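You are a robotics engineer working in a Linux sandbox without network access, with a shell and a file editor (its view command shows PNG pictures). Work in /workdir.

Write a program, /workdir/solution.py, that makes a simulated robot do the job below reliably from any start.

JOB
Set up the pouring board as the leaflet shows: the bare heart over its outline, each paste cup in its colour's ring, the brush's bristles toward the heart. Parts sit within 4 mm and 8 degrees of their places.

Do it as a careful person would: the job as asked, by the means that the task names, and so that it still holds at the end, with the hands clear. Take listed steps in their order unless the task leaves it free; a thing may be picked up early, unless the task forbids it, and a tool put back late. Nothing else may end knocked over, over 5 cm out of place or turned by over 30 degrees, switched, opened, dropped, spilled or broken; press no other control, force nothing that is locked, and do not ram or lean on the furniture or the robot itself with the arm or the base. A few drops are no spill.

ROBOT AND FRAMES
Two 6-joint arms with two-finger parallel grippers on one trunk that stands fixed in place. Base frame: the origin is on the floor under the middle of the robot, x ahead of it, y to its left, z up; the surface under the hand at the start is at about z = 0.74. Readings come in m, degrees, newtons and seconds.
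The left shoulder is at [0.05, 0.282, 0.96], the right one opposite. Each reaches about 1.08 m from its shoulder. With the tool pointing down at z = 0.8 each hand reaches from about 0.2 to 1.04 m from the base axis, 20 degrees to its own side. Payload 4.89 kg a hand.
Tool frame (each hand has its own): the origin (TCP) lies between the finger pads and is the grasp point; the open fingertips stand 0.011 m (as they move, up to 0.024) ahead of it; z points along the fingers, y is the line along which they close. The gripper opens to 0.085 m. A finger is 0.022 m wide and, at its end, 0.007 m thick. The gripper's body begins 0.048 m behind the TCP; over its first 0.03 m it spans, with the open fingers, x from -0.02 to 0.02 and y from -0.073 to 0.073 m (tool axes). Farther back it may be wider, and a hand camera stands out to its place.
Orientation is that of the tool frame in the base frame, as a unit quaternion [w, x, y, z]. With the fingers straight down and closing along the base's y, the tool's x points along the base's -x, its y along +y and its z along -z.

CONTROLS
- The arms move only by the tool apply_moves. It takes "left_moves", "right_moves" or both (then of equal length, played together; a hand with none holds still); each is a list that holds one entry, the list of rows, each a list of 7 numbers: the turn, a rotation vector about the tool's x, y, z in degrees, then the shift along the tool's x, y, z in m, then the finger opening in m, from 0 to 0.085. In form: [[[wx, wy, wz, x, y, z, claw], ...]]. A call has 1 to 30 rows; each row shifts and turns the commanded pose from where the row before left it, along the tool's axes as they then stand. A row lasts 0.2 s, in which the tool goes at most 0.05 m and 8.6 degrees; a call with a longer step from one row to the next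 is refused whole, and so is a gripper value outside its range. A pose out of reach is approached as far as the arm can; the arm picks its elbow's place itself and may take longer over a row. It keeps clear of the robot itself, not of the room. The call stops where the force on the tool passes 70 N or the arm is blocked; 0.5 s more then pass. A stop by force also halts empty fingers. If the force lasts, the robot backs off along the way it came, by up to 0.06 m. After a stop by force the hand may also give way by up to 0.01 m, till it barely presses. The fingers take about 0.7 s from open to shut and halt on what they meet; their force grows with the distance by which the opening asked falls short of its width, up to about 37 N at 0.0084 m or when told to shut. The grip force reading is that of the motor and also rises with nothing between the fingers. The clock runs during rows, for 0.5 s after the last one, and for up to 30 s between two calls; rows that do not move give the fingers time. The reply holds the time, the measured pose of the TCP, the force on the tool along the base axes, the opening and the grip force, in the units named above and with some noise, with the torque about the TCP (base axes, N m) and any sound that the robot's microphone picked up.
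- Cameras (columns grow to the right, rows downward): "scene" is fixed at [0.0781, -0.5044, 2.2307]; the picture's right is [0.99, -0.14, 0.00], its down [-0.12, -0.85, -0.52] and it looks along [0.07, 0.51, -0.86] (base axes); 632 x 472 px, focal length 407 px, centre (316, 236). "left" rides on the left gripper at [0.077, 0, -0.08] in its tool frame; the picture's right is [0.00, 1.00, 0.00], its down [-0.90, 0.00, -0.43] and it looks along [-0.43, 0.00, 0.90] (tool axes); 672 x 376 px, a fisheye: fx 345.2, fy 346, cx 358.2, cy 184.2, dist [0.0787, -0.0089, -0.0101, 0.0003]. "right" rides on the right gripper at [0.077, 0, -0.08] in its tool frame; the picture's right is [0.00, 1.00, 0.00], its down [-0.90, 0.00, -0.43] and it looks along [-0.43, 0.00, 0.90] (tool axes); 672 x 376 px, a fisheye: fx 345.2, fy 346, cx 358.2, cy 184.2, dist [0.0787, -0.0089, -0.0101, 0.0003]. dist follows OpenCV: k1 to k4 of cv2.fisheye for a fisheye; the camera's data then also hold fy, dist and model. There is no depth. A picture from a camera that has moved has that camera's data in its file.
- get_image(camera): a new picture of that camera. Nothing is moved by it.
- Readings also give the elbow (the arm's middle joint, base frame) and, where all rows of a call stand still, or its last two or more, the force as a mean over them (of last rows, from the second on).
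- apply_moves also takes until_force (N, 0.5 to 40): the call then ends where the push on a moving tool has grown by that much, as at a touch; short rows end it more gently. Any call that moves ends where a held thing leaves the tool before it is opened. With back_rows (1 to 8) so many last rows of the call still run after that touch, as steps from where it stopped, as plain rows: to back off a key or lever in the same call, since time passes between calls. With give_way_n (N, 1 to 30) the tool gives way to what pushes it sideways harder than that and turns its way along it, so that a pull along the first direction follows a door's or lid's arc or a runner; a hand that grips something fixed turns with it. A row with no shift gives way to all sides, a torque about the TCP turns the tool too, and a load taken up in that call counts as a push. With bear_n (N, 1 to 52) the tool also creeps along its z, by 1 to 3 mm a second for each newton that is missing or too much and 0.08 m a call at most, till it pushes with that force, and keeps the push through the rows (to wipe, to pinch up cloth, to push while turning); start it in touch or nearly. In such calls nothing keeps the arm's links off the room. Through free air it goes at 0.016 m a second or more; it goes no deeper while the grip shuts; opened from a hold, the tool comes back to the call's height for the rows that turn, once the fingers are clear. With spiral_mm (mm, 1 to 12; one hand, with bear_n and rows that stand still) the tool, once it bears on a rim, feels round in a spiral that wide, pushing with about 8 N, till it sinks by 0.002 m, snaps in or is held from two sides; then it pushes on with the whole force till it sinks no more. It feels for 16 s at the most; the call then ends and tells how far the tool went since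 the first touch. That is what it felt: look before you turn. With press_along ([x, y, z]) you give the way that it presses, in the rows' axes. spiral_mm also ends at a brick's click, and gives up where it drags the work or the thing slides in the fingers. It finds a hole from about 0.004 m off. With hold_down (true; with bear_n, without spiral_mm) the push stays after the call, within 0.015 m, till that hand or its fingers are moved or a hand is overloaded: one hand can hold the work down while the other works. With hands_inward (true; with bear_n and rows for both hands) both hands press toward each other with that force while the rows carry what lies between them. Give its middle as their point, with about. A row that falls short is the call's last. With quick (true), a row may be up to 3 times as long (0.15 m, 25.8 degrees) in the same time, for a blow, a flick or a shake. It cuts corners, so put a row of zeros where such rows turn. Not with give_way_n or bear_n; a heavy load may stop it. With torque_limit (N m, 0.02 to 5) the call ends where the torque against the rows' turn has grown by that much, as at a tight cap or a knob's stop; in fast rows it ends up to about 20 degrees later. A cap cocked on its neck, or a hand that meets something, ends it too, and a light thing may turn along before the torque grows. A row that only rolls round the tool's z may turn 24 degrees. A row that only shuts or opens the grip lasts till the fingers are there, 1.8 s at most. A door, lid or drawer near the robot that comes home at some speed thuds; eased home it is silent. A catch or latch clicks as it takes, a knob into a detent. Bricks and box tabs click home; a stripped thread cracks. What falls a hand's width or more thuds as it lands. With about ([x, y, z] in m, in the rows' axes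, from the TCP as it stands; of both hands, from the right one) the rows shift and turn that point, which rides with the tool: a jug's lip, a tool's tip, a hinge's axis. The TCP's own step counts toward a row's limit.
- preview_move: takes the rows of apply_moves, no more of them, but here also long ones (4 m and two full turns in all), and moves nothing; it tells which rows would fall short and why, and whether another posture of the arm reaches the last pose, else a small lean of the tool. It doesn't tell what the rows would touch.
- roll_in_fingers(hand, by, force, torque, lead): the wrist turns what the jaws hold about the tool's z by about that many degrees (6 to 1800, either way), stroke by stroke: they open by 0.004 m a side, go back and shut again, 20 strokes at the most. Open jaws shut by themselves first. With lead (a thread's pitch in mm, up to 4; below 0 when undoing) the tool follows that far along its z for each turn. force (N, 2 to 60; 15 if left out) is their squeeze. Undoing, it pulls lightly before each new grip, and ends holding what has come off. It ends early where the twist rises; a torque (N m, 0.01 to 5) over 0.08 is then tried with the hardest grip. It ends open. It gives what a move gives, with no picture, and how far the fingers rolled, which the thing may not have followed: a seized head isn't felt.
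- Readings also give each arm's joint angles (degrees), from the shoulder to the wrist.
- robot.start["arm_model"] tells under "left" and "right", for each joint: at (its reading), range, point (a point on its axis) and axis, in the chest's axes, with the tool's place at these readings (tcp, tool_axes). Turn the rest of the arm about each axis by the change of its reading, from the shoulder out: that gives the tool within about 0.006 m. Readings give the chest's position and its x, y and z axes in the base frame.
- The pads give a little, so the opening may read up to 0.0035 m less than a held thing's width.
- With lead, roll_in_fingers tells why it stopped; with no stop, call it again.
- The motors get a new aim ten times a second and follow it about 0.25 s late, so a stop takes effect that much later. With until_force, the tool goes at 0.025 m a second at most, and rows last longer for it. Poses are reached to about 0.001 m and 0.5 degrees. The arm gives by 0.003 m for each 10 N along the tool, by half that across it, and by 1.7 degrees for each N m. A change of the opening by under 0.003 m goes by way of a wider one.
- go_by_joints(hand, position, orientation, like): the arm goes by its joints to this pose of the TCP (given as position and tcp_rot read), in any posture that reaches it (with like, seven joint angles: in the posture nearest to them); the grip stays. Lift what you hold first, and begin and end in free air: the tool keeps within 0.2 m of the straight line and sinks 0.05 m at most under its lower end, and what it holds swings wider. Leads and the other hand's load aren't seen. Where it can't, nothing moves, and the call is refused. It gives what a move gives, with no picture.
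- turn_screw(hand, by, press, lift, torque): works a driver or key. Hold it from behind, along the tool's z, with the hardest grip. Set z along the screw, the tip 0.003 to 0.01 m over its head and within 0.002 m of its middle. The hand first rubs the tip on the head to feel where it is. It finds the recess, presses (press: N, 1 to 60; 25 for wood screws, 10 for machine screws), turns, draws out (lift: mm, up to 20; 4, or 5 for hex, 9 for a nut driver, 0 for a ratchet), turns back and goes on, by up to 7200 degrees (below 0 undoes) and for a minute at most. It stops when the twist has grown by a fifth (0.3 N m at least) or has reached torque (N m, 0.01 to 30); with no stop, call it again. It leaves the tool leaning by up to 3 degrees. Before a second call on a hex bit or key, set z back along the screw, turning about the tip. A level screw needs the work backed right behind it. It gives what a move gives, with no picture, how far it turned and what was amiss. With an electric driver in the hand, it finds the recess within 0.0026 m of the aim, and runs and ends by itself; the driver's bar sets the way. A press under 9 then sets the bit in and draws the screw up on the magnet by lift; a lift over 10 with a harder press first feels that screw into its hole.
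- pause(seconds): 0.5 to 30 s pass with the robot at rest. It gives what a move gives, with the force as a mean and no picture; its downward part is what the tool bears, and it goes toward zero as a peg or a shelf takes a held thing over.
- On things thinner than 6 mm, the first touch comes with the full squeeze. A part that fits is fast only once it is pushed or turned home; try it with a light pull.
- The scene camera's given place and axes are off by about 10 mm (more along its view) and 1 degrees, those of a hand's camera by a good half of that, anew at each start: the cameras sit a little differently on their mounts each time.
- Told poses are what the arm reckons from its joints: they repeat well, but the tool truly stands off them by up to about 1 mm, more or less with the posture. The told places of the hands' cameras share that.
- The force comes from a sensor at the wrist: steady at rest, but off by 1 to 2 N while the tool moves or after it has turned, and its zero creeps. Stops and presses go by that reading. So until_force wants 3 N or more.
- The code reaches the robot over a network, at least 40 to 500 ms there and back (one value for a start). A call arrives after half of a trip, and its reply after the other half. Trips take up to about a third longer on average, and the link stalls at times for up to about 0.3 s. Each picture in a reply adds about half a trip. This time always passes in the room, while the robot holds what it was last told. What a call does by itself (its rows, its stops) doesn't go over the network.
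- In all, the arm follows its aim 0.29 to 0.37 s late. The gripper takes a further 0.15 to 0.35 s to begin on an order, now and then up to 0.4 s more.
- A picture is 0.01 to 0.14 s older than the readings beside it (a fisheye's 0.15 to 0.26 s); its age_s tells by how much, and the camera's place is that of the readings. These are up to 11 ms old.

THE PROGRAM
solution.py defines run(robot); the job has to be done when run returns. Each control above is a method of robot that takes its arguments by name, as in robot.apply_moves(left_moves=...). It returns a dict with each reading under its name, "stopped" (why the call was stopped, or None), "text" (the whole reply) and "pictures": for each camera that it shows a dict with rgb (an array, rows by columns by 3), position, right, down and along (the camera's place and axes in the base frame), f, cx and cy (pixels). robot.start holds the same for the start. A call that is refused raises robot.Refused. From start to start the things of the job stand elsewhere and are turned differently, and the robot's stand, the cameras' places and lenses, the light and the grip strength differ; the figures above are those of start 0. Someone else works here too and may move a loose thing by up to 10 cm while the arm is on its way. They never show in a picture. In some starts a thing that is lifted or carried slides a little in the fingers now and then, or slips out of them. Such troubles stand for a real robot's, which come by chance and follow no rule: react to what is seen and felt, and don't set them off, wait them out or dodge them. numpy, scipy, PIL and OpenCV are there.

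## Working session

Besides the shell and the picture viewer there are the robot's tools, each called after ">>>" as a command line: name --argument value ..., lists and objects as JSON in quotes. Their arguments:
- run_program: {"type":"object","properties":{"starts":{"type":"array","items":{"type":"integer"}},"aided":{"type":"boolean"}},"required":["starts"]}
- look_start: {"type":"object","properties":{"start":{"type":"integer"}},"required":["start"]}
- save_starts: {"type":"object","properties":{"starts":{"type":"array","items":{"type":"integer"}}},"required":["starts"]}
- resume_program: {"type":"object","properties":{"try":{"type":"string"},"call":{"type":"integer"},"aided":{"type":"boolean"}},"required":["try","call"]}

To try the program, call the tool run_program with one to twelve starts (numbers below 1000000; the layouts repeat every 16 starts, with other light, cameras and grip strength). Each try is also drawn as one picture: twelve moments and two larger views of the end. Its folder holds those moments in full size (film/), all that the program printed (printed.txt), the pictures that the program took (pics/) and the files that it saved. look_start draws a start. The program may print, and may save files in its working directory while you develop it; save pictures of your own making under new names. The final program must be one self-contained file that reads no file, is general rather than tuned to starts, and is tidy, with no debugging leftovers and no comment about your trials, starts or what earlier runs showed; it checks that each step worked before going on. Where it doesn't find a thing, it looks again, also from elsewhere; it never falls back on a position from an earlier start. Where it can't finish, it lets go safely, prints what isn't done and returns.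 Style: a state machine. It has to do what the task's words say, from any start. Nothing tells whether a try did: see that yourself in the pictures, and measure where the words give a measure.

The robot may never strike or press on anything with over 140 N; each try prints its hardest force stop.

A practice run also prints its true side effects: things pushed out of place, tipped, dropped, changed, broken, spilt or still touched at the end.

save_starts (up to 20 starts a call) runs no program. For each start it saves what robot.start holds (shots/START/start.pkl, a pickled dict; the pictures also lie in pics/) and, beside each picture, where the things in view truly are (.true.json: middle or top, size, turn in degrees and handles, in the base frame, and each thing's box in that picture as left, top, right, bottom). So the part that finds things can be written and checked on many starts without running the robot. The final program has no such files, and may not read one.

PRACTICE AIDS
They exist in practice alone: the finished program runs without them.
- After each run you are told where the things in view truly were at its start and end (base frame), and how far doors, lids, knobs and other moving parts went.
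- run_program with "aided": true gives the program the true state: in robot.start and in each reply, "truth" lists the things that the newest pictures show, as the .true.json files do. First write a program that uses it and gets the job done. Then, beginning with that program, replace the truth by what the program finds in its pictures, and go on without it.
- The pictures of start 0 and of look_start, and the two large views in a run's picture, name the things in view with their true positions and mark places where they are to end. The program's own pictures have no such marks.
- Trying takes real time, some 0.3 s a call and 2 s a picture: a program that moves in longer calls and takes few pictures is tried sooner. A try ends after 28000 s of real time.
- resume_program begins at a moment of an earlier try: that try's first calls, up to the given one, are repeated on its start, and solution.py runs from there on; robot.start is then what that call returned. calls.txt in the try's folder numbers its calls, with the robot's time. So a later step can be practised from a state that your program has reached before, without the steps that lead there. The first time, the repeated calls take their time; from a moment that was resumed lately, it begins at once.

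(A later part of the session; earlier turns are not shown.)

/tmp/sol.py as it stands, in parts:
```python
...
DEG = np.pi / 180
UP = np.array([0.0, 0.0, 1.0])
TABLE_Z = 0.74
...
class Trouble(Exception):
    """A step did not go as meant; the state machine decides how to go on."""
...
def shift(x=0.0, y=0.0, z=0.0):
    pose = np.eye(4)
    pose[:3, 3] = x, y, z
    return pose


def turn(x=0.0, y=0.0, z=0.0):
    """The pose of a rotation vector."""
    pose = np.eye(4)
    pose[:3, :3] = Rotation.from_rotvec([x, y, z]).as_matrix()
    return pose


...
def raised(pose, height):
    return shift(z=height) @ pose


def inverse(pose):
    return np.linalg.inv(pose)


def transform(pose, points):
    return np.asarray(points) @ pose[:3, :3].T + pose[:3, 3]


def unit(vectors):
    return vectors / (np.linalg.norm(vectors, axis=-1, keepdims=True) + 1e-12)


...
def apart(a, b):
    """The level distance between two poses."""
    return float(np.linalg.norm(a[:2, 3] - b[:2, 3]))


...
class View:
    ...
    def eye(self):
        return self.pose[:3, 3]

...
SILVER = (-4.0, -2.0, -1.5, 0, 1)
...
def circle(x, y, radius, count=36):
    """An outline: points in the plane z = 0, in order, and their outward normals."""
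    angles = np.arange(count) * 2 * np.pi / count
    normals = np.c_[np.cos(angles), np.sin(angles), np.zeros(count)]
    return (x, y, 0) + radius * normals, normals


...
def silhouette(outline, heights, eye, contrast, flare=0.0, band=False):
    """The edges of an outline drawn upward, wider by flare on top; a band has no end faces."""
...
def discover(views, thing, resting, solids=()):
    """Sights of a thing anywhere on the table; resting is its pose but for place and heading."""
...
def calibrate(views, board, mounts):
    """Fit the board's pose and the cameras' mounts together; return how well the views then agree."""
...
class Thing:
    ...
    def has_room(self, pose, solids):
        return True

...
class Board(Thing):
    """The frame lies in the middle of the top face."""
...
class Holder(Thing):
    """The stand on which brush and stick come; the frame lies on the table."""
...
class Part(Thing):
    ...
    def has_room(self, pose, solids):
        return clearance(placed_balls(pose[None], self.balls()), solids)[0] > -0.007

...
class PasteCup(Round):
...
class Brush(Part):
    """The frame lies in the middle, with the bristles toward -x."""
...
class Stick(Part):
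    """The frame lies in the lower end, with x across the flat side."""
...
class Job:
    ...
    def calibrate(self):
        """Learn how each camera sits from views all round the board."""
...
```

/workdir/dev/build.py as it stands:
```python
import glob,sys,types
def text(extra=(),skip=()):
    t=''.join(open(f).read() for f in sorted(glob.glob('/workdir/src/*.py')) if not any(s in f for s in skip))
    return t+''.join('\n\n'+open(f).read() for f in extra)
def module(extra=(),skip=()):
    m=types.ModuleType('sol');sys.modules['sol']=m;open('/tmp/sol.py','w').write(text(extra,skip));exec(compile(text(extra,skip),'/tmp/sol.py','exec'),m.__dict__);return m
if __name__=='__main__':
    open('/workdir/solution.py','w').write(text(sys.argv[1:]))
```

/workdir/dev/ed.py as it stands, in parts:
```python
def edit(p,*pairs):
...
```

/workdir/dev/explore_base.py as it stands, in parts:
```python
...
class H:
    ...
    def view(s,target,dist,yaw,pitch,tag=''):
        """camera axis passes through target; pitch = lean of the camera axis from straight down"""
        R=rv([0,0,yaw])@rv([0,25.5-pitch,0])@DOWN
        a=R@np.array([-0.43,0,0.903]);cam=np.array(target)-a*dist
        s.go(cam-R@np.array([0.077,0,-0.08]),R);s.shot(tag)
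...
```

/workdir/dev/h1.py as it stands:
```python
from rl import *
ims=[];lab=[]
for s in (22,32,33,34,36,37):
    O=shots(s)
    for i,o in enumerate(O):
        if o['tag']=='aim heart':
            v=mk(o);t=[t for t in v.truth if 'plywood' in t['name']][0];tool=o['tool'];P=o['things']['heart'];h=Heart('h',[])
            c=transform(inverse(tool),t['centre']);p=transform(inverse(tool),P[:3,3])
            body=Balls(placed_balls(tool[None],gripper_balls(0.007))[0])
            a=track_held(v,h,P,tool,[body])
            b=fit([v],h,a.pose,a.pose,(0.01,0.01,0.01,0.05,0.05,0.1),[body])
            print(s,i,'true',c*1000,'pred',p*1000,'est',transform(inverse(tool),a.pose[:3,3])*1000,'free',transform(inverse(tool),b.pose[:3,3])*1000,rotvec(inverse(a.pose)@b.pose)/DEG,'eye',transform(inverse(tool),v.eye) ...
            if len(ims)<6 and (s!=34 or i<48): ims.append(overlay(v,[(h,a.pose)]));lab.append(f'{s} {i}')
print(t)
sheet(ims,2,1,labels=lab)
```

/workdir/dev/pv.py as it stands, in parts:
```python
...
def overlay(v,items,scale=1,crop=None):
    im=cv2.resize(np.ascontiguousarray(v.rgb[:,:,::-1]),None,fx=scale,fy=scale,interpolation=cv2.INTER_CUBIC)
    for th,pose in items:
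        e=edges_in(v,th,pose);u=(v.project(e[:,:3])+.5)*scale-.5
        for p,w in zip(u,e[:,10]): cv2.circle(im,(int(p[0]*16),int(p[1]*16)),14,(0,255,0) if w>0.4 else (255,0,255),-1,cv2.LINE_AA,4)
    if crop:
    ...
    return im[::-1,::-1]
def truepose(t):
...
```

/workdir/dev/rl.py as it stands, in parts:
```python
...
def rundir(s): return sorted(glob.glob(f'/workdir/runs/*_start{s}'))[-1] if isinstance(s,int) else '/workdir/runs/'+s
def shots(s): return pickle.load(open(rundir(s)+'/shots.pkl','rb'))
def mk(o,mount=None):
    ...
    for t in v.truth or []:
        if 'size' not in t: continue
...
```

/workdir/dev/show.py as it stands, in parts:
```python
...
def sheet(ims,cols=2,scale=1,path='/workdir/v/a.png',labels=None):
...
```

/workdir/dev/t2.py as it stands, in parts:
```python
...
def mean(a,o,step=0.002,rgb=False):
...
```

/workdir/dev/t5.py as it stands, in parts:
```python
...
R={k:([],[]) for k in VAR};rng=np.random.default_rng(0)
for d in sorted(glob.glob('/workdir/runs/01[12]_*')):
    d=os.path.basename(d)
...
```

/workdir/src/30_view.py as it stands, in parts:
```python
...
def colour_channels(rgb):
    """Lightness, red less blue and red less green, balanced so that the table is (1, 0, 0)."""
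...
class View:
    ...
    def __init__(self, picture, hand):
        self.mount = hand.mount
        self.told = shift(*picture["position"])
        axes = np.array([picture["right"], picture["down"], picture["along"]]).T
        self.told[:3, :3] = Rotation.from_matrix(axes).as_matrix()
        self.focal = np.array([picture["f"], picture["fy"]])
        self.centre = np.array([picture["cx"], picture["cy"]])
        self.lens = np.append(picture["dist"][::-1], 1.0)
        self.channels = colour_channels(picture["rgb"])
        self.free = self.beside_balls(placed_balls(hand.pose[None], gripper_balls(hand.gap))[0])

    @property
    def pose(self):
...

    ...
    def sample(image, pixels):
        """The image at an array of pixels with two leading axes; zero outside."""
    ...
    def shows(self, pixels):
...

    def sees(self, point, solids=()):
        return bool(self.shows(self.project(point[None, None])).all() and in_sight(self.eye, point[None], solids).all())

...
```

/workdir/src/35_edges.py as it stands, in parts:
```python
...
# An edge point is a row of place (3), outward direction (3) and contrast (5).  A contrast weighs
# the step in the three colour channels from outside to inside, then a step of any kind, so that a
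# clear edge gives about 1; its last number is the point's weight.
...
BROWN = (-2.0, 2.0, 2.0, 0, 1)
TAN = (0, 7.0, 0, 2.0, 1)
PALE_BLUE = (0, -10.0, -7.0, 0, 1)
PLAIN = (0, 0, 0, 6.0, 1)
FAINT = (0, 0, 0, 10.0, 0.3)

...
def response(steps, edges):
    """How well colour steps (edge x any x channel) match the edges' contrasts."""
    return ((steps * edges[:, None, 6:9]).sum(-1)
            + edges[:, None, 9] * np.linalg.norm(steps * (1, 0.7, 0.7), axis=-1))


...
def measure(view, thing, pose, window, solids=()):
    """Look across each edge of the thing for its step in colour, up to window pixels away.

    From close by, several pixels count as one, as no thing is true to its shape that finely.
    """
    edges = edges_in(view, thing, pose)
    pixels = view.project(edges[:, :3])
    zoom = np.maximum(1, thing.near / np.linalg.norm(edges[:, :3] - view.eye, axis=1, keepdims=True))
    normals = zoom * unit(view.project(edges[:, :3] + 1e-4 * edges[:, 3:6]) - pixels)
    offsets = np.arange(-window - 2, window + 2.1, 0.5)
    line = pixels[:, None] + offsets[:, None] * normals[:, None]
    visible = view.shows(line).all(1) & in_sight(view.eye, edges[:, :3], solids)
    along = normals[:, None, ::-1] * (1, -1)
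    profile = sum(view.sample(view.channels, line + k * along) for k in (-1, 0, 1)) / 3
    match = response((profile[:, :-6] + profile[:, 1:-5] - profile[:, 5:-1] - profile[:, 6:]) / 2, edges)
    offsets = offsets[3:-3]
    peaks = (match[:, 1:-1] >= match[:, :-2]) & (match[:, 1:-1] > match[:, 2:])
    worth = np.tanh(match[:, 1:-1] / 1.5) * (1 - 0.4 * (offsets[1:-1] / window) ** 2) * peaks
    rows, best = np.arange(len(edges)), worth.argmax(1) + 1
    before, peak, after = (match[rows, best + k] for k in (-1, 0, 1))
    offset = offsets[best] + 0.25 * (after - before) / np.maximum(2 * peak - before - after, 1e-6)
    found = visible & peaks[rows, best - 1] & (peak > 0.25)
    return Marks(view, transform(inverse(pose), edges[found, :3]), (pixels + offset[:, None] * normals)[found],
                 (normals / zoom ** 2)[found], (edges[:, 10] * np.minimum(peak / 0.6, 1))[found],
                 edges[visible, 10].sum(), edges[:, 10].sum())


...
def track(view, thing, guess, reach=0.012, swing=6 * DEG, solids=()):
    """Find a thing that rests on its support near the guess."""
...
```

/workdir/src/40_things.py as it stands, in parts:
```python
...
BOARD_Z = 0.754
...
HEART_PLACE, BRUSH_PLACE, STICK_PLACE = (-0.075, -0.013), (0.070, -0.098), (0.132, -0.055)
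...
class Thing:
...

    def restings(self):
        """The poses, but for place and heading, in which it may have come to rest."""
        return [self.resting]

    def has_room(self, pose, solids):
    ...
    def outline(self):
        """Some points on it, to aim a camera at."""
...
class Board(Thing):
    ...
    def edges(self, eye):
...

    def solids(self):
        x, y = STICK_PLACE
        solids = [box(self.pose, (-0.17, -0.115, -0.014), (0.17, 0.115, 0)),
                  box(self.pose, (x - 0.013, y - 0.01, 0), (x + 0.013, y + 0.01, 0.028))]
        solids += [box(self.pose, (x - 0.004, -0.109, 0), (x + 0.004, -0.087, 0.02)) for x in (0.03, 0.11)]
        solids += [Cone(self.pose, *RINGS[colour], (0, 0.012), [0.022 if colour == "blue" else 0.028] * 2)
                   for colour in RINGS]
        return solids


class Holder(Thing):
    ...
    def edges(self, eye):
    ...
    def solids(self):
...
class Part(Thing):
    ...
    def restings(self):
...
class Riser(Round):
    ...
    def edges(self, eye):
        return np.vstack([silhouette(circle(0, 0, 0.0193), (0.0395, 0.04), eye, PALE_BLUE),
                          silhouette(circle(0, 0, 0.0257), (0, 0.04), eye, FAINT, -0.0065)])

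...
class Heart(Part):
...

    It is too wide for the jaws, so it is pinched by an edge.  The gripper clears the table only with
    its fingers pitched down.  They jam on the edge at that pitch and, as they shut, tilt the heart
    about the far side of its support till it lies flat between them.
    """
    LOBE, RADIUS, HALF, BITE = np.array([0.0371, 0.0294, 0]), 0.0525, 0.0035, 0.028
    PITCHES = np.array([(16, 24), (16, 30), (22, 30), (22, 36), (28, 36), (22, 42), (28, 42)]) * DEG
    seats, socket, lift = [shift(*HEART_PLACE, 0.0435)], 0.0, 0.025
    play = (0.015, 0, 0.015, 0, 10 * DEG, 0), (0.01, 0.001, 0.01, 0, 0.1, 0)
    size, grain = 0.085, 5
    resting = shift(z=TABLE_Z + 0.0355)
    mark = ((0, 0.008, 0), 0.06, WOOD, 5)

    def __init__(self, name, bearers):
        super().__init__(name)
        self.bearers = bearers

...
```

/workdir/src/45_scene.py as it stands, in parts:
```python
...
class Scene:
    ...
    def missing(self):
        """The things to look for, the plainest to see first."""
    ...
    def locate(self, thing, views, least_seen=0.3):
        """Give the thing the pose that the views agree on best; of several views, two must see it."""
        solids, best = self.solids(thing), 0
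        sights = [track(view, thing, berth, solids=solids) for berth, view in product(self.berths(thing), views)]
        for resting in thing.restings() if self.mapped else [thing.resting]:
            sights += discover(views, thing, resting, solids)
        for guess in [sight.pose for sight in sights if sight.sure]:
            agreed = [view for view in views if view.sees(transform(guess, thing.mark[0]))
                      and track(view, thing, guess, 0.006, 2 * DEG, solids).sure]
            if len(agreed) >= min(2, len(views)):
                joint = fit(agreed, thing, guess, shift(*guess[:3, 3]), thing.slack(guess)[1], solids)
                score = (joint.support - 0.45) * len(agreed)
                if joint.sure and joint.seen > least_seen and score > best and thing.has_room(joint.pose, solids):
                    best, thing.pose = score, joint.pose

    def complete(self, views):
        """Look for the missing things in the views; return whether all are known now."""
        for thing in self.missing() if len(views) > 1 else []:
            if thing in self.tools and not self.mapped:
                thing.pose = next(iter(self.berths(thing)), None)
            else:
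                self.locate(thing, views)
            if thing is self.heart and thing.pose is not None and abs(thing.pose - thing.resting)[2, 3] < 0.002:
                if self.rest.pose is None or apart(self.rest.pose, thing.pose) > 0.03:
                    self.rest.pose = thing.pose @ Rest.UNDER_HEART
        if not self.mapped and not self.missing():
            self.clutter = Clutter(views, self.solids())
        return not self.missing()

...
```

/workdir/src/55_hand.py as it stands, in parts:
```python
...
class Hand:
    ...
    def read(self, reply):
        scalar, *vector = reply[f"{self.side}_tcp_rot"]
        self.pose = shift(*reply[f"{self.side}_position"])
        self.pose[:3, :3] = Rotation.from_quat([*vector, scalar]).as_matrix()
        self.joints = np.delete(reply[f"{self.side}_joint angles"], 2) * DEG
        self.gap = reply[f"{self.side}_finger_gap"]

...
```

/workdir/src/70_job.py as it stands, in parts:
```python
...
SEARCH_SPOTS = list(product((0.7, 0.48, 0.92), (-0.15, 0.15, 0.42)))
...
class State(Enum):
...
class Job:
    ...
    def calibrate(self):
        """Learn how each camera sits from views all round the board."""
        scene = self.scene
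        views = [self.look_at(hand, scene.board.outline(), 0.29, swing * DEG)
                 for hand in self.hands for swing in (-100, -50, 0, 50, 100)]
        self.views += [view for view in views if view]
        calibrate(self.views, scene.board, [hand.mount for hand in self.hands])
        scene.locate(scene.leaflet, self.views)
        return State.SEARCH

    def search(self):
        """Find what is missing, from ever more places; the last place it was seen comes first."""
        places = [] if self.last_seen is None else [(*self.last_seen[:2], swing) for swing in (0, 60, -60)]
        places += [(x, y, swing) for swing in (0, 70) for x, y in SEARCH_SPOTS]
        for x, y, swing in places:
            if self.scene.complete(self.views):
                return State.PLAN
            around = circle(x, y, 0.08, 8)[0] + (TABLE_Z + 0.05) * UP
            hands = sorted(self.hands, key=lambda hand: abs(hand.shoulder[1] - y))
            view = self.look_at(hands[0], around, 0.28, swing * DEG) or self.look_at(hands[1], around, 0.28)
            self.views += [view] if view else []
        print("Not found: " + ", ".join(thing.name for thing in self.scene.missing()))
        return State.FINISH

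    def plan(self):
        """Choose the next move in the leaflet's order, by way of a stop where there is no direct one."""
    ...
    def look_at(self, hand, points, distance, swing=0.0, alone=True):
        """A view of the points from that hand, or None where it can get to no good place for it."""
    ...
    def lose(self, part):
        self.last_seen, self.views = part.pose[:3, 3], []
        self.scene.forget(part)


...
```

```bash
cd /workdir && python - <<'E'
import sys;sys.path.insert(0,'dev');from ed import edit
edit('30_view.py',
("""        self.channels = colour_channels(picture["rgb"])
""","""        self.channels = colour_channels(picture["rgb"])
        self.lowest = picture["rgb"].min(2)
"""),
("""    def sees(self, point""",'''    def burnt_out(self, lines):
        """Which lines of pixels are plain white from end to end."""
        return (self.sample(self.lowest, lines) > 246).mean(1) > 0.9

    def sees(self, point'''))
edit('35_edges.py',
("""    return ((steps * edges[:, None, 6:9]).sum(-1)
            + edges[:, None, 9] * np.linalg.norm(steps * (1, 0.7, 0.7), axis=-1))
""","""    coloured = (steps * edges[:, None, 6:9]).sum(-1)
    plain = edges[:, None, 9] * np.linalg.norm(steps * (1, 0.7, 0.7), axis=-1)
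    return np.where(plain > 0, np.maximum(coloured, plain), coloured)
"""),
("visible = view.shows(line).all(1) & in_sight","visible = view.shows(line).all(1) & ~view.burnt_out(line) & in_sight"),
("TAN = (0, 7.0, 0, 2.0, 1)","TAN = (0, 8.0, 0, 3.0, 1)"),
("PALE_BLUE = (0, -10.0, -7.0, 0, 1)","PALE_BLUE = (0, -10.0, -7.0, 2.5, 1)"),
("FAINT = (0, 0, 0, 10.0, 0.3)","CLEAR = (0, 0, 0, 8.0, 0.6)\nFAINT = (0, 0, 0, 10.0, 0.3)"),
("then a step of any kind, so that a","or else a step of any kind, so that a"))
edit('40_things.py',("(0, 0.04), eye, FAINT, -0.0065)","(0, 0.04), eye, CLEAR, -0.0065)"),
("play = (0.015, 0, 0.015, 0, 10 * DEG, 0), (0.01, 0.001, 0.01, 0, 0.1, 0)","play = (0.015, 0, 0.015, 0, 10 * DEG, 0), (0.01, 0, 0.01, 0, 0.1, 0)"))
E
cd dev && cat > t6.py <<'E'
# tracking statistics per kind of part on logged runs
from rl import *
import os,collections
R=collections.defaultdict(lambda:([],[]));rng=np.random.default_rng(0)
kinds=sys.argv[2].split(',') if len(sys.argv)>2 else None
for d in sorted(glob.glob('/workdir/runs/'+sys.argv[1])):
    d=os.path.basename(d)
    if d=='012_start35': continue
    O=shots(d)
    for i,o in enumerate(O):
        st,*nm=o['tag'].split()
        if st not in('approach','check','inspect') or not o['truth']: continue
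        if kinds and st!='inspect' and not any(k in o['tag'] for k in kinds): continue
        v=mk(o)
        for t in v.things:
            if not isinstance(t,Part) or kinds and not any(k in t.name for k in kinds): continue
            if st=='inspect' and isinstance(t,Riser): continue
            if st!='inspect' and not(t.name.split()[0] in o['tag'] and np.linalg.norm(t.pose[:3,3]-o['pose'][:3,3])<0.22): continue
            sol=[s for u in v.things if u is not t for s in u.solids()]
            if isinstance(t,Stick): t.pose=o['things']['stir stick']
            s=track(v,t,shift(*rng.normal(0,0.0015,2),0)@t.pose,solids=sol);k=t.name.split()[0]
            if s.seen>0.15: R[k][0].append((s.support,s.seen,apart(s.pose,t.pose)*1000,int(d.split('start')[1]),i))
            s=track(v,t,shift(*rng.uniform(0.03,0.07)*unit(np.r_[rng.normal(0,1,2),0]))@t.pose,solids=sol)
            if s.seen>0.15: R[k][1].append(s.support)
for k,(p,n) in R.items():
    p=np.array(p)
    print(k,len(p),'pos',np.percentile(p[:,0],[0,2,5,20,50]),'err',np.percentile(p[:,2],[50,90,98,100]),'neg',np.percentile(n,[50,90,98,100]))
    print('   worst',[(int(a[3]),int(a[4]),float(round(a[0],2))) for a in p[np.argsort(p[:,0])[:5]]],[(int(a[3]),int(a[4]),float(round(a[2],1))) for a in p[np.argsort(-p[:,2])[:3]]])
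E
python t6.py '01[12]_*'; python h1.py | cut -c1-120
```

```text
riser 174 pos [0.509 0.607 0.678 0.833 0.874] err [ 1.044  2.607  4.324 14.672] neg [0.202 0.371 0.57  0.961]
   worst [(33, 21, 0.51), (33, 22, 0.52), (32, 35, 0.55), (32, 37, 0.6), (37, 46, 0.62)] [(33, 22, 14.7), (33, 21, 13.6), (32, 37, 6.9)]
heart 69 pos [0.785 0.786 0.795 0.868 0.924] err [1.132 1.898 2.179 3.031] neg [0.176 0.309 0.404 0.436]
   worst [(34, 45, 0.78), (34, 63, 0.79), (33, 44, 0.79), (34, 57, 0.79), (34, 39, 0.8)] [(33, 44, 3.0), (33, 43, 2.3), (34, 52, 2.0)]
silver 44 pos [0.417 0.433 0.446 0.577 0.837] err [1.337 2.794 3.321 5.065] neg [0.128 0.25  0.301 0.317]
   worst [(32, 48, 0.42), (32, 63, 0.44), (32, 53, 0.45), (32, 68, 0.45), (32, 73, 0.45)] [(32, 44, 5.1), (32, 67, 3.0), (32, 52, 2.9)]
gold 26 pos [0.926 0.927 0.93  0.946 0.97 ] err [0.805 1.573 1.946 2.212] neg [0.088 0.2   0.271 0.307]
   worst [(37, 80, 0.93), (37, 77, 0.93), (37, 78, 0.93), (37, 103, 0.94), (22, 75, 0.94)] [(37, 103, 2.2), (22, 51, 1.7), (22, 52, 1.6)]
red 29 pos [0.892 0.895 0.91  0.958 0.965] err [0.78  1.424 1.79  2.092] neg [0.079 0.167 0.413 0.55 ]
   worst [(33, 63, 0.89), (36, 64, 0.9), (33, 69, 0.93), (37, 83, 0.93), (22, 57, 0.94)] [(37, 103, 2.1), (22, 76, 1.6), (37, 85, 1.4)]
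dropper 24 pos [0.512 0.542 0.581 0.698 0.81 ] err [1.065 2.371 2.778 2.883] neg [0.056 0.165 0.229 0.268]
   worst [(33, 87, 0.51), (22, 75, 0.58), (36, 82, 0.6), (37, 103, 0.6), (22, 76, 0.68)] [(37, 87, 2.9), (37, 88, 2.7), (37, 90, 2.4)]
brush 24 pos [0.744 0.747 0.752 0.769 0.804] err [0.845 1.37  2.06  2.479] neg [0.217 0.468 0.622 0.652]
   worst [(37, 104, 0.74), (33, 81, 0.75), (36, 74, 0.76), (33, 77, 0.76), (22, 69, 0.76)] [(37, 103, 2.5), (22, 69, 1.6), (22, 75, 1.4)]
stick 24 pos [0.65  0.709 0.785 0.888 0.959] err [1.639 2.872 3.126 3.179] neg [0.142 0.266 0.391 0.437]
   worst [(37, 103, 0.65), (37, 104, 0.78), (37, 102, 0.82), (36, 82, 0.87), (37, 98, 0.87)] [(37, 99, 3.2), (36, 82, 3.1), (37, 98, 2.9)]
22 43 true [37.507 -0.137 84.482] pred [36.471 -0.    78.877] est [37.763 -0.    84.308] free [37.032  2.341 84.633] [ 0
32 41 true [-37.254   0.76   70.521] pred [-35.5     0.     64.688] est [-39.736  -0.     72.016] free [-39.717  -1.843 
33 39 true [-38.49   -1.067  71.16 ] pred [-35.5     0.     64.688] est [-37.792   0.     72.255] free [-37.664  -0.91  
33 45 true [44.487  0.308 70.534] pred [45.12  -0.    63.017] est [43.717 -0.    70.005] free [43.055  1.623 70.317] [ 0
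34 40 true [48.128 -0.149 65.794] pred [45.638 -0.    57.589] est [48.112 -0.    65.858] free [48.734  2.784 69.944] [-0
34 41 true [48.603 -0.743 65.521] pred [48.532  2.794 69.86 ] est [48.98   2.794 70.223] free [48.926  2.096 69.319] [ 0
34 47 true [44.076  0.064 62.57 ] pred [45.638  0.    57.589] est [44.819  0.    63.888] free [45.611  2.106 66.808] [-0
34 53 true [44.119 -0.134 62.577] pred [45.638  0.    57.589] est [44.597  0.    64.188] free [45.332  2.165 67.112] [-0
34 59 true [44.19   0.141 63.015] pred [45.638  0.    57.589] est [44.68   0.    64.759] free [45.376  1.921 67.488] [-0
34 65 true [44.35   0.453 63.005] pred [45.638  0.    57.589] est [44.572  0.    63.591] free [45.375  2.169 66.511] [-0
34 71 true [44.746 -0.054 62.235] pred [45.638  0.    57.589] est [44.702  0.    63.909] free [45.321  2.131 66.706] [-0
34 77 true [44.715  0.501 62.017] pred [45.638  0.    57.589] est [44.724 -0.    63.48 ] free [45.491  2.147 66.225] [-0
36 45 true [43.182  0.241 76.96 ] pred [41.559  0.    71.363] est [43.004  0.    77.159] free [41.897  2.895 77.608] [-0
37 69 true [-37.367  -0.574  86.652] pred [-36.471   0.     78.877] est [-37.333   0.     88.083] free [-36.77   -2.337 
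{'name': 'bare plywood heart', 'centre': [0.634, 0.272, 0.846], 'size': [0.179, 0.164, 0.007], 'yaw': -94.0, 'tilt': 22,
```

```bash
cd /workdir/dev && cat > ov.py <<'E'
from rl import *
# usage: ov.py kind start:view ...
ims=[];lab=[]
for a in sys.argv[2:]:
    s,i=a.split(':');s=int(s) if s.isdigit() else s;o=shots(s)[int(i)];v=mk(o)
    c=[t for t in v.things if sys.argv[1] in t.name];it=[]
    for t in c:
        sol=[s for u in v.things if u is not t for s in u.solids()]
        x=track(v,t,t.pose,solids=sol);it.append((t,x.pose));print(a,t.name,t.pose[:3,3],round(x.support,2),round(x.seen,2),(x.pose-t.pose)[:3,3]*1000)
    ims.append(overlay(v,it));lab.append(a)
sheet(ims,2,1,labels=lab)
E
python ov.py riser 33:21 32:35 && cp ../v/a.png ../v/b.png && python ov.py silver 32:48 32:44 && python -c "
import cv2,numpy as np
cv2.imwrite('/workdir/v/a.png',np.vstack([cv2.imread('/workdir/v/b.png'),cv2.imread('/workdir/v/a.png')]))"
```

```text
33:21 riser [0.745 0.155 0.754] 0.0 0.0 [0. 0. 0.]
33:21 riser [ 0.619 -0.219  0.74 ] 0.51 0.27 [ 9.045 10.124  0.   ]
33:21 riser [ 0.862 -0.254  0.74 ] 0.26 0.06 [6.055 9.448 0.   ]
33:21 riser [ 0.668 -0.107  0.74 ] 0.82 1.0 [-0.439  0.54   0.   ]
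32:35 riser [0.729 0.132 0.754] 0.0 0.0 [0. 0. 0.]
32:35 riser [ 0.674 -0.172  0.74 ] 0.55 1.0 [ 3.275 -0.14   0.   ]
32:35 riser [0.641 0.148 0.754] 0.0 0.0 [0. 0. 0.]
32:35 riser [0.728 0.202 0.754] 0.0 0.0 [0. 0. 0.]
32:48 silver paste cup [ 0.682 -0.193  0.74 ] 0.42 1.0 [2.059 0.648 0.   ]
32:44 silver paste cup [ 0.682 -0.193  0.74 ] 0.58 1.0 [5.071 0.38  0.   ]
```

View /workdir/v/a.png

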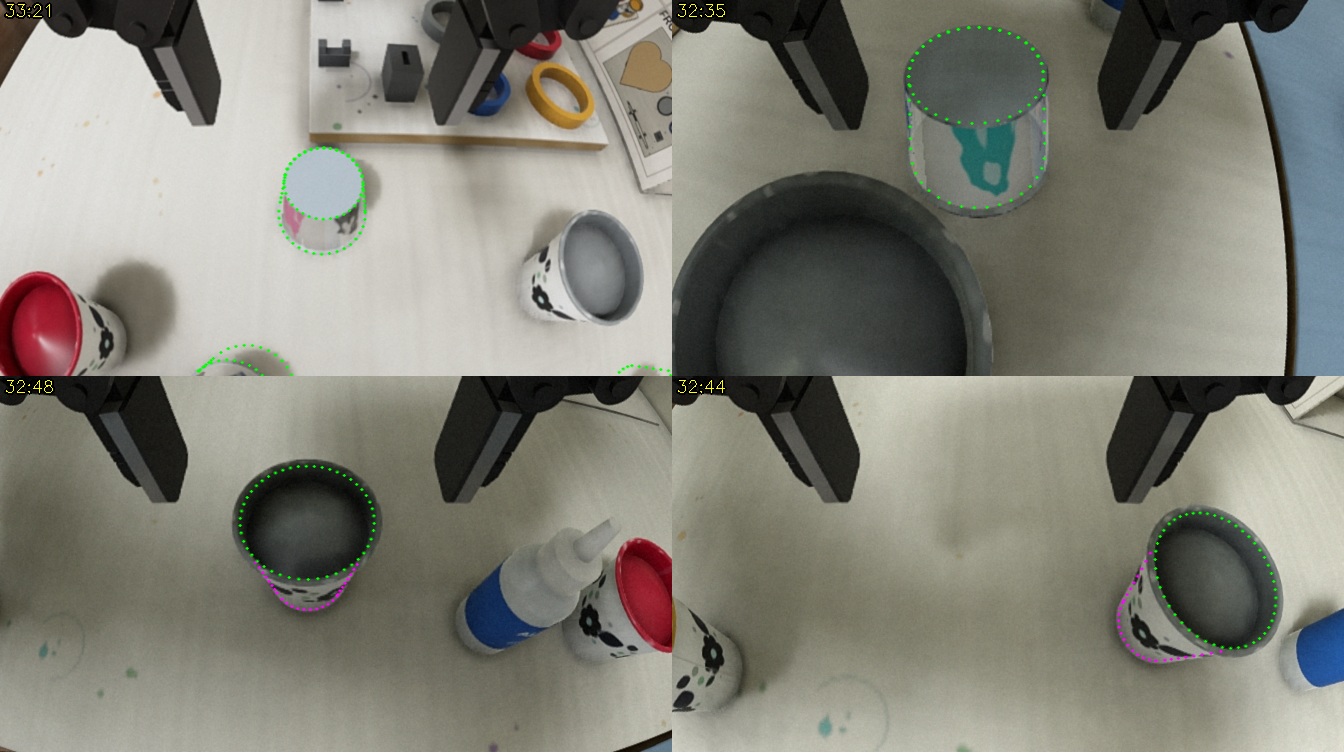

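```bash
cd /workdir/dev && cat > recal.py <<'E'
from rl import *
import os
C={}
for d in sorted(glob.glob('/workdir/runs/01[12]_*')):
    d=os.path.basename(d);O=shots(d);M={'right':np.zeros(6),'left':np.zeros(6)};V=[mk(o,np.zeros(6)) for o in O if o['tag'].split()[0] in('survey','calibrate')]
    for v in V: v.mount=M[v.side]
    b=Board('b');b.pose=O[-1]['things']['board'];calibrate(V,b,list(M.values()))
    for o in O: o['mount']=M[o['side']].copy()
    pickle.dump(O,open(rundir(d)+'/shots.pkl','wb'))
E
python recal.py; cat > t7.py <<'E'
from rl import *
import os
def var(rims,wall):
    def edges(self,eye):
        w=silhouette(circle(0,0,0.0188),(0,0.054),eye,wall,0.0075)
        return np.vstack([w[w[:,2]<0.05]]+[silhouette(circle(0,0,r,48),(h,0.057),eye,c,band=eye[2]<0.057) for r,h,c in rims])
    return edges
SA=(-4,-2,-1.5,4,1);SB=(-4,-2,-1.5,4,0.6)
VAR={'old':var([(0.0263,0.0562,SILVER)],FAINT),'outer':var([(0.0282,0.0556,SA)],FAINT),'outerC':var([(0.0282,0.0556,SA)],CLEAR),
 'two25':var([(0.0282,0.0556,SA),(0.025,0.0565,SILVER)],FAINT),'two245':var([(0.0282,0.0556,SA),(0.0243,0.0565,SILVER)],CLEAR),'two255':var([(0.0282,0.0556,SA),(0.0255,0.0565,SILVER)],CLEAR)}
R={k:([],[]) for k in VAR};rng=np.random.default_rng(0)
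for d in sorted(glob.glob('/workdir/runs/01[12]_*')):
    d=os.path.basename(d);O=shots(d)
    for i,o in enumerate(O):
        if o['tag'].startswith('aim') or '32' in d and i>55: continue
        t=[t for t in o['truth'] if t['name']=='silver paste cup']
        if not t or np.linalg.norm(np.array(t[0]['centre'])-o['pic']['position'])>0.45: continue
        v=mk(o);t=[t for t in v.things if 'silver' in t.name][0];sol=[s for u in v.things if u is not t for s in u.solids()]
        if not v.sees(t.pose[:3,3]+0.056*UP,sol): continue
        g=shift(*rng.normal(0,0.002,2),0)@t.pose;n=shift(*rng.uniform(0.03,0.07)*unit(np.r_[rng.normal(0,1,2),0]))@t.pose
        for k,e in VAR.items():
            PasteCup.edges=e;s=track(v,t,g,solids=sol)
            if s.seen>0.6: R[k][0].append((s.support,np.linalg.norm(t.pose[:3,3]-v.eye),apart(s.pose,t.pose)*1000,int(d[-2:]),i))
            s=track(v,t,n,solids=sol)
            if s.seen>0.3: R[k][1].append(s.support)
for k,(p,n) in R.items():
    p=np.array(p)
    for q in p[p[:,1]<0.27],p[p[:,1]>=0.27]: print(k,len(q),'pos',np.percentile(q[:,0],[0,2,5,20,50]),'err',np.percentile(q[:,2],[50,90,98,100]),'neg',np.percentile(n,[50,90,98,100]))
E
python t7.py
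```

```text
old 40 pos [0.611 0.754 0.811 0.845 0.897] err [0.75  1.21  2.074 4.742] neg [0.152 0.301 0.413 0.478]
old 54 pos [0.521 0.585 0.673 0.796 0.871] err [1.008 1.922 4.618 5.069] neg [0.152 0.301 0.413 0.478]
outer 40 pos [0.516 0.572 0.593 0.684 0.78 ] err [1.405 2.474 2.945 3.177] neg [0.232 0.428 0.503 0.928]
outer 55 pos [0.441 0.459 0.534 0.63  0.768] err [ 1.419  2.421  7.756 13.   ] neg [0.232 0.428 0.503 0.928]
outerC 39 pos [0.598 0.598 0.619 0.702 0.797] err [1.34  2.289 2.991 3.177] neg [0.227 0.39  0.481 0.893]
outerC 57 pos [0.442 0.48  0.544 0.65  0.745] err [ 1.428  2.748  9.773 13.535] neg [0.227 0.39  0.481 0.893]
two25 42 pos [0.489 0.496 0.517 0.561 0.632] err [1.29  1.963 2.373 2.489] neg [0.153 0.304 0.393 0.42 ]
two25 55 pos [0.451 0.472 0.478 0.551 0.6  ] err [1.168 2.105 3.654 6.515] neg [0.153 0.304 0.393 0.42 ]
two245 40 pos [0.415 0.445 0.491 0.508 0.574] err [1.317 2.432 3.011 3.279] neg [0.146 0.282 0.346 0.417]
two245 54 pos [0.428 0.43  0.444 0.482 0.546] err [1.361 2.697 3.631 7.15 ] neg [0.146 0.282 0.346 0.417]
two255 40 pos [0.56  0.578 0.59  0.641 0.682] err [0.928 1.421 1.905 2.087] neg [0.158 0.288 0.385 0.402]
two255 55 pos [0.509 0.546 0.553 0.619 0.68 ] err [1.096 1.931 5.748 6.714] neg [0.158 0.288 0.385 0.402]
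```

```bash
cd /workdir/dev && cat > t8.py <<'E'
from rl import *
import os
for d in sorted(glob.glob('/workdir/runs/01[12]_*')):
    d=os.path.basename(d);O=shots(d);V=[mk(o) for o in O[:16]]
    t=[t for v in V for t in v.truth if 'dabbing' in t['name']][0];H=truepose(t)[1]@inverse(Brush.IN_HOLDER);h=Holder('h');h.pose=H
    out=[]
    for P in H,H@turn(z=np.pi):
        for th in h,Brush('b'),Stick('s'):
            G=P@getattr(th,'IN_HOLDER',np.eye(4));S=[track(v,th,G,0.006 if th is not h else 0.02,2*DEG) for v in V if v.sees(transform(G,th.mark[0]))]
            out.append(' '.join(f'{x:.2f}' for x in sorted([s.support for s in S if s.seen>0.3])[::-1][:4]))
    print(d,' | '.join(out))
E
python t8.py
```

```text
011_start22 0.84 0.80 0.71 0.53 | 0.80 0.74 | 0.70 0.65 0.51 | 0.65 0.45 0.34 | 0.39 0.27 0.21 0.13 | 0.28 0.19
012_start32 0.81 0.79 0.76 0.61 | 0.84 0.79 0.78 0.76 | 0.84 0.69 0.61 0.59 | 0.42 0.40 0.36 0.36 | 0.52 0.42 0.39 0.33 | 0.22 0.22 0.15
012_start33 0.79 0.77 0.77 0.77 | 0.86 0.84 0.75 0.70 | 0.66 0.65 0.62 0.51 | 0.60 0.57 0.57 0.47 | 0.47 0.41 0.34 0.32 | 0.50 0.43 0.20
012_start34 0.82 0.77 0.69 0.67 | 0.81 0.74 0.73 0.67 | 0.72 0.62 0.52 0.52 | 0.43 0.39 0.39 0.36 | 0.45 0.42 0.40 0.13 | 0.25 0.20
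012_start35 0.85 0.82 0.82 0.74 | 0.81 0.77 0.77 0.76 | 0.78 0.69 0.67 0.56 | 0.49 0.43 0.42 0.34 | 0.41 0.38 0.19 0.17 | 0.52 0.46 0.43 0.34
012_start36 0.81 0.77 0.70 0.69 | 0.84 0.84 0.76 0.72 | 0.70 0.65 0.60 0.48 | 0.48 0.46 0.39 0.36 | 0.39 0.30 0.21 0.18 | 0.50 0.42 0.14 0.09
012_start37 0.86 0.83 0.81 0.81 | 0.81 0.78 0.75 | 0.75 0.63 0.54 0.52 | 0.44 0.38 0.32 | 0.45 0.45 0.41 0.31 | 0.60 0.32 0.24
```

```bash
cd /workdir && python - <<'E'
import sys;sys.path.insert(0,'dev');from ed import edit
edit('40_things.py',
('''    def restings(self):
        """The poses, but for place and heading, in which it may have come to rest."""
        return [self.resting]
''','''    def restings(self, on_board):
        """The poses, but for place and heading, in which it may have come to rest on table or board."""
        return [] if on_board else [self.resting]
'''),
('''    def restings(self):
        return [self.resting, raised(self.resting, BOARD_Z - TABLE_Z)]
''','''    def restings(self, on_board):
        return [raised(self.resting, on_board * (BOARD_Z - TABLE_Z))]
'''),
('''    def restings(self):
        return [self.resting, shift(z=BOARD_Z + self.seats[0][2, 3])]
''','''    def restings(self, on_board):
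        return [shift(z=BOARD_Z + self.seats[0][2, 3]) if on_board else self.resting]
'''),
('''    def solids(self):
        x, y = STICK_PLACE
''','''    def carries(self, pose):
        return self.pose is not None and (abs(inverse(self.pose) @ pose)[:2, 3] < (0.17, 0.115)).all()

    def solids(self):
        x, y = STICK_PLACE
'''))
edit('45_scene.py',
('''        for resting in thing.restings() if self.mapped else [thing.resting]:
            sights += discover(views, thing, resting, solids)
''','''        for on_board in (False, True) if self.mapped else () if thing in self.tools else (False,):
            for resting in thing.restings(on_board):
                sights += [sight for sight in discover(views, thing, resting, solids)
                           if self.board.carries(sight.pose) == on_board]
'''),
(("        for thing in self.missing() if len(views) > 1 else []:","            if thing is self.heart"),'''        missing = self.missing()
        for thing in missing if len(views) > 1 else []:
            self.locate(thing, views)
            if thing in self.tools and thing.pose is None and self.holder in missing:
                self.holder.pose = None
'''))
edit('70_job.py',
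(("        views = [self.look_at(hand, scene.board.outline(), 0.29","    def search"),'''        for distance in (0.29, 0.25, 0.33):
            views = [self.look_at(hand, scene.board.outline(), distance, swing * DEG)
                     for hand in self.hands for swing in (-100, -50, 0, 50, 100)]
            self.views += filter(None, views)
            if calibrate(self.views, scene.board, [hand.mount for hand in self.hands]) > 0.7:
                scene.locate(scene.leaflet, self.views)
                return State.SEARCH
        raise Trouble("the views of the board do not agree")

'''))
E
cd dev; python sv.py '01[12]_*'; cd ..; python dev/build.py dev/spy.py
```

```text
011_start22 NO 0.86 board [-0.4    0.098] spread 1.3 [ 4.353 -2.106 -2.348 -1.002 -4.693 -5.292] [ 7.941  2.084 -1.678 -0.499 10.072  3.435] ['MISS brush', 'MISS stir stick'] 27s
012_start32 NO 0.91 board [-0.337 -0.554] spread 1.1 [ -0.4     0.537  13.946 -10.474  -0.678  -2.149] [ 4.256  1.583 -6.532  4.405  3.544  8.701] ['MISS brush', 'MISS stir stick'] 23s
012_start33 NO 0.9 board [-0.107  0.383] spread 0.4 [ 4.08  -0.583  9.454  6.036 -3.767 10.216] [ 4.456 -0.521  2.464  7.108  4.506  0.595] ['MISS brush', 'MISS stir stick'] 30s
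012_start34 NO 0.86 board [ 0.126 -0.712] spread 0.5 [ -3.039  -3.929 -16.596  -5.508   0.52   -2.796] [ -0.221  -6.106   2.755 -14.106  -6.071  -7.129] ['MISS brush', 'MISS stir stick'] 26s
012_start35 NO 0.92 board [-0.105  0.065] spread 0.4 [ 4.713 -3.773  9.32  -0.438 -2.013  0.371] [ 7.78  -2.692  8.007  0.172  5.812  5.802] ['MISS brush', 'MISS stir stick'] 24s
012_start36 NO 0.89 board [0.214 0.271] spread 0.6 [  0.801   1.953 -18.291  11.48    4.008  -3.05 ] [ 4.805 -2.687 -5.734 -5.826  3.159 -0.514] ['MISS brush', 'MISS stir stick'] 34s
012_start37 NO 0.89 board [ 0.572 -1.483] spread 0.9 [-2.554 -0.59  -2.953  4.881  3.468 -0.948] [-2.08  -0.719  2.618 -8.826  1.926  0.938] ['MISS brush', 'MISS stir stick'] 32s
```

```bash
cd /workdir && python - <<'E'
import sys;sys.path.insert(0,'dev');from ed import edit
edit('45_scene.py',
("if self.board.carries(sight.pose) == on_board]","if self.board.carries(sight.pose) == on_board and thing.has_room(sight.pose, solids)]"),
(" and score > best and thing.has_room(joint.pose, solids):"," and score > best:"))
E
cd dev; python sv.py '01[12]_*'; cd ..; python dev/build.py dev/spy.py
```

```text
011_start22 NO 0.86 board [-0.4    0.098] spread 1.3 [ 4.353 -2.106 -2.348 -1.002 -4.693 -5.292] [ 7.941  2.084 -1.678 -0.499 10.072  3.435] ['MISS stir stick'] 29s
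012_start32 ok 0.91 board [-0.337 -0.554] spread 1.1 [ -0.4     0.537  13.946 -10.474  -0.678  -2.149] [ 4.256  1.583 -6.532  4.405  3.544  8.701] [] 25s
012_start33 ok 0.9 board [-0.107  0.383] spread 0.4 [ 4.08  -0.583  9.454  6.036 -3.767 10.216] [ 4.456 -0.521  2.464  7.108  4.506  0.595] [] 30s
012_start34 ok 0.86 board [ 0.126 -0.712] spread 0.5 [ -3.039  -3.929 -16.596  -5.508   0.52   -2.796] [ -0.221  -6.106   2.755 -14.106  -6.071  -7.129] [] 29s
012_start35 ok 0.92 board [-0.105  0.065] spread 0.4 [ 4.713 -3.773  9.32  -0.438 -2.013  0.371] [ 7.78  -2.692  8.007  0.172  5.812  5.802] [] 26s
012_start36 ok 0.89 board [0.214 0.271] spread 0.6 [  0.801   1.953 -18.291  11.48    4.008  -3.05 ] [ 4.805 -2.687 -5.734 -5.826  3.159 -0.514] [] 33s
012_start37 ok 0.89 board [ 0.572 -1.483] spread 0.9 [-2.554 -0.59  -2.953  4.881  3.468 -0.948] [-2.08  -0.719  2.618 -8.826  1.926  0.938] [] 29s
```

```bash
cd /workdir && python - <<'E'
import sys;sys.path.insert(0,'dev');from ed import edit
edit('45_scene.py',
('''            if thing in self.tools and thing.pose is None and self.holder in missing:
                self.holder.pose = None
''',''),
('''        if not self.mapped and not self.missing():
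''','''        if self.holder in missing and all(tool.pose is None for tool in self.tools if tool in missing):
            self.holder.pose = None
        if not self.mapped and not self.missing():
'''))
edit('70_job.py',
(('''        """Find what is missing, from ever''',"            around = circle"),'''        """Find what is missing, from ever more places; the likeliest place comes first."""
        scene = self.scene
        if scene.complete(self.views):
            return State.PLAN
        likely = self.last_seen if scene.mapped else scene.holder.pose if scene.missing()[0] in scene.tools else None
        places = [] if likely is None else [(*likely[:2, 3], swing) for swing in (0, 60, -60)]
        for x, y, swing in places + [(x, y, swing) for swing in (0, 70) for x, y in SEARCH_SPOTS]:
'''),
('''            self.views += [view] if view else []
        print("Not found: " + ", ".join(thing.name for thing in self.scene.missing()))
''','''            self.views += [view] if view else []
            if view and scene.complete(self.views):
                return State.PLAN
        print("Not found: " + ", ".join(thing.name for thing in scene.missing()))
'''),
("self.last_seen, self.views = part.pose[:3, 3], []","self.last_seen, self.views = part.pose, []"))
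E
python dev/build.py dev/spy.py
```

```text
(no output)
```

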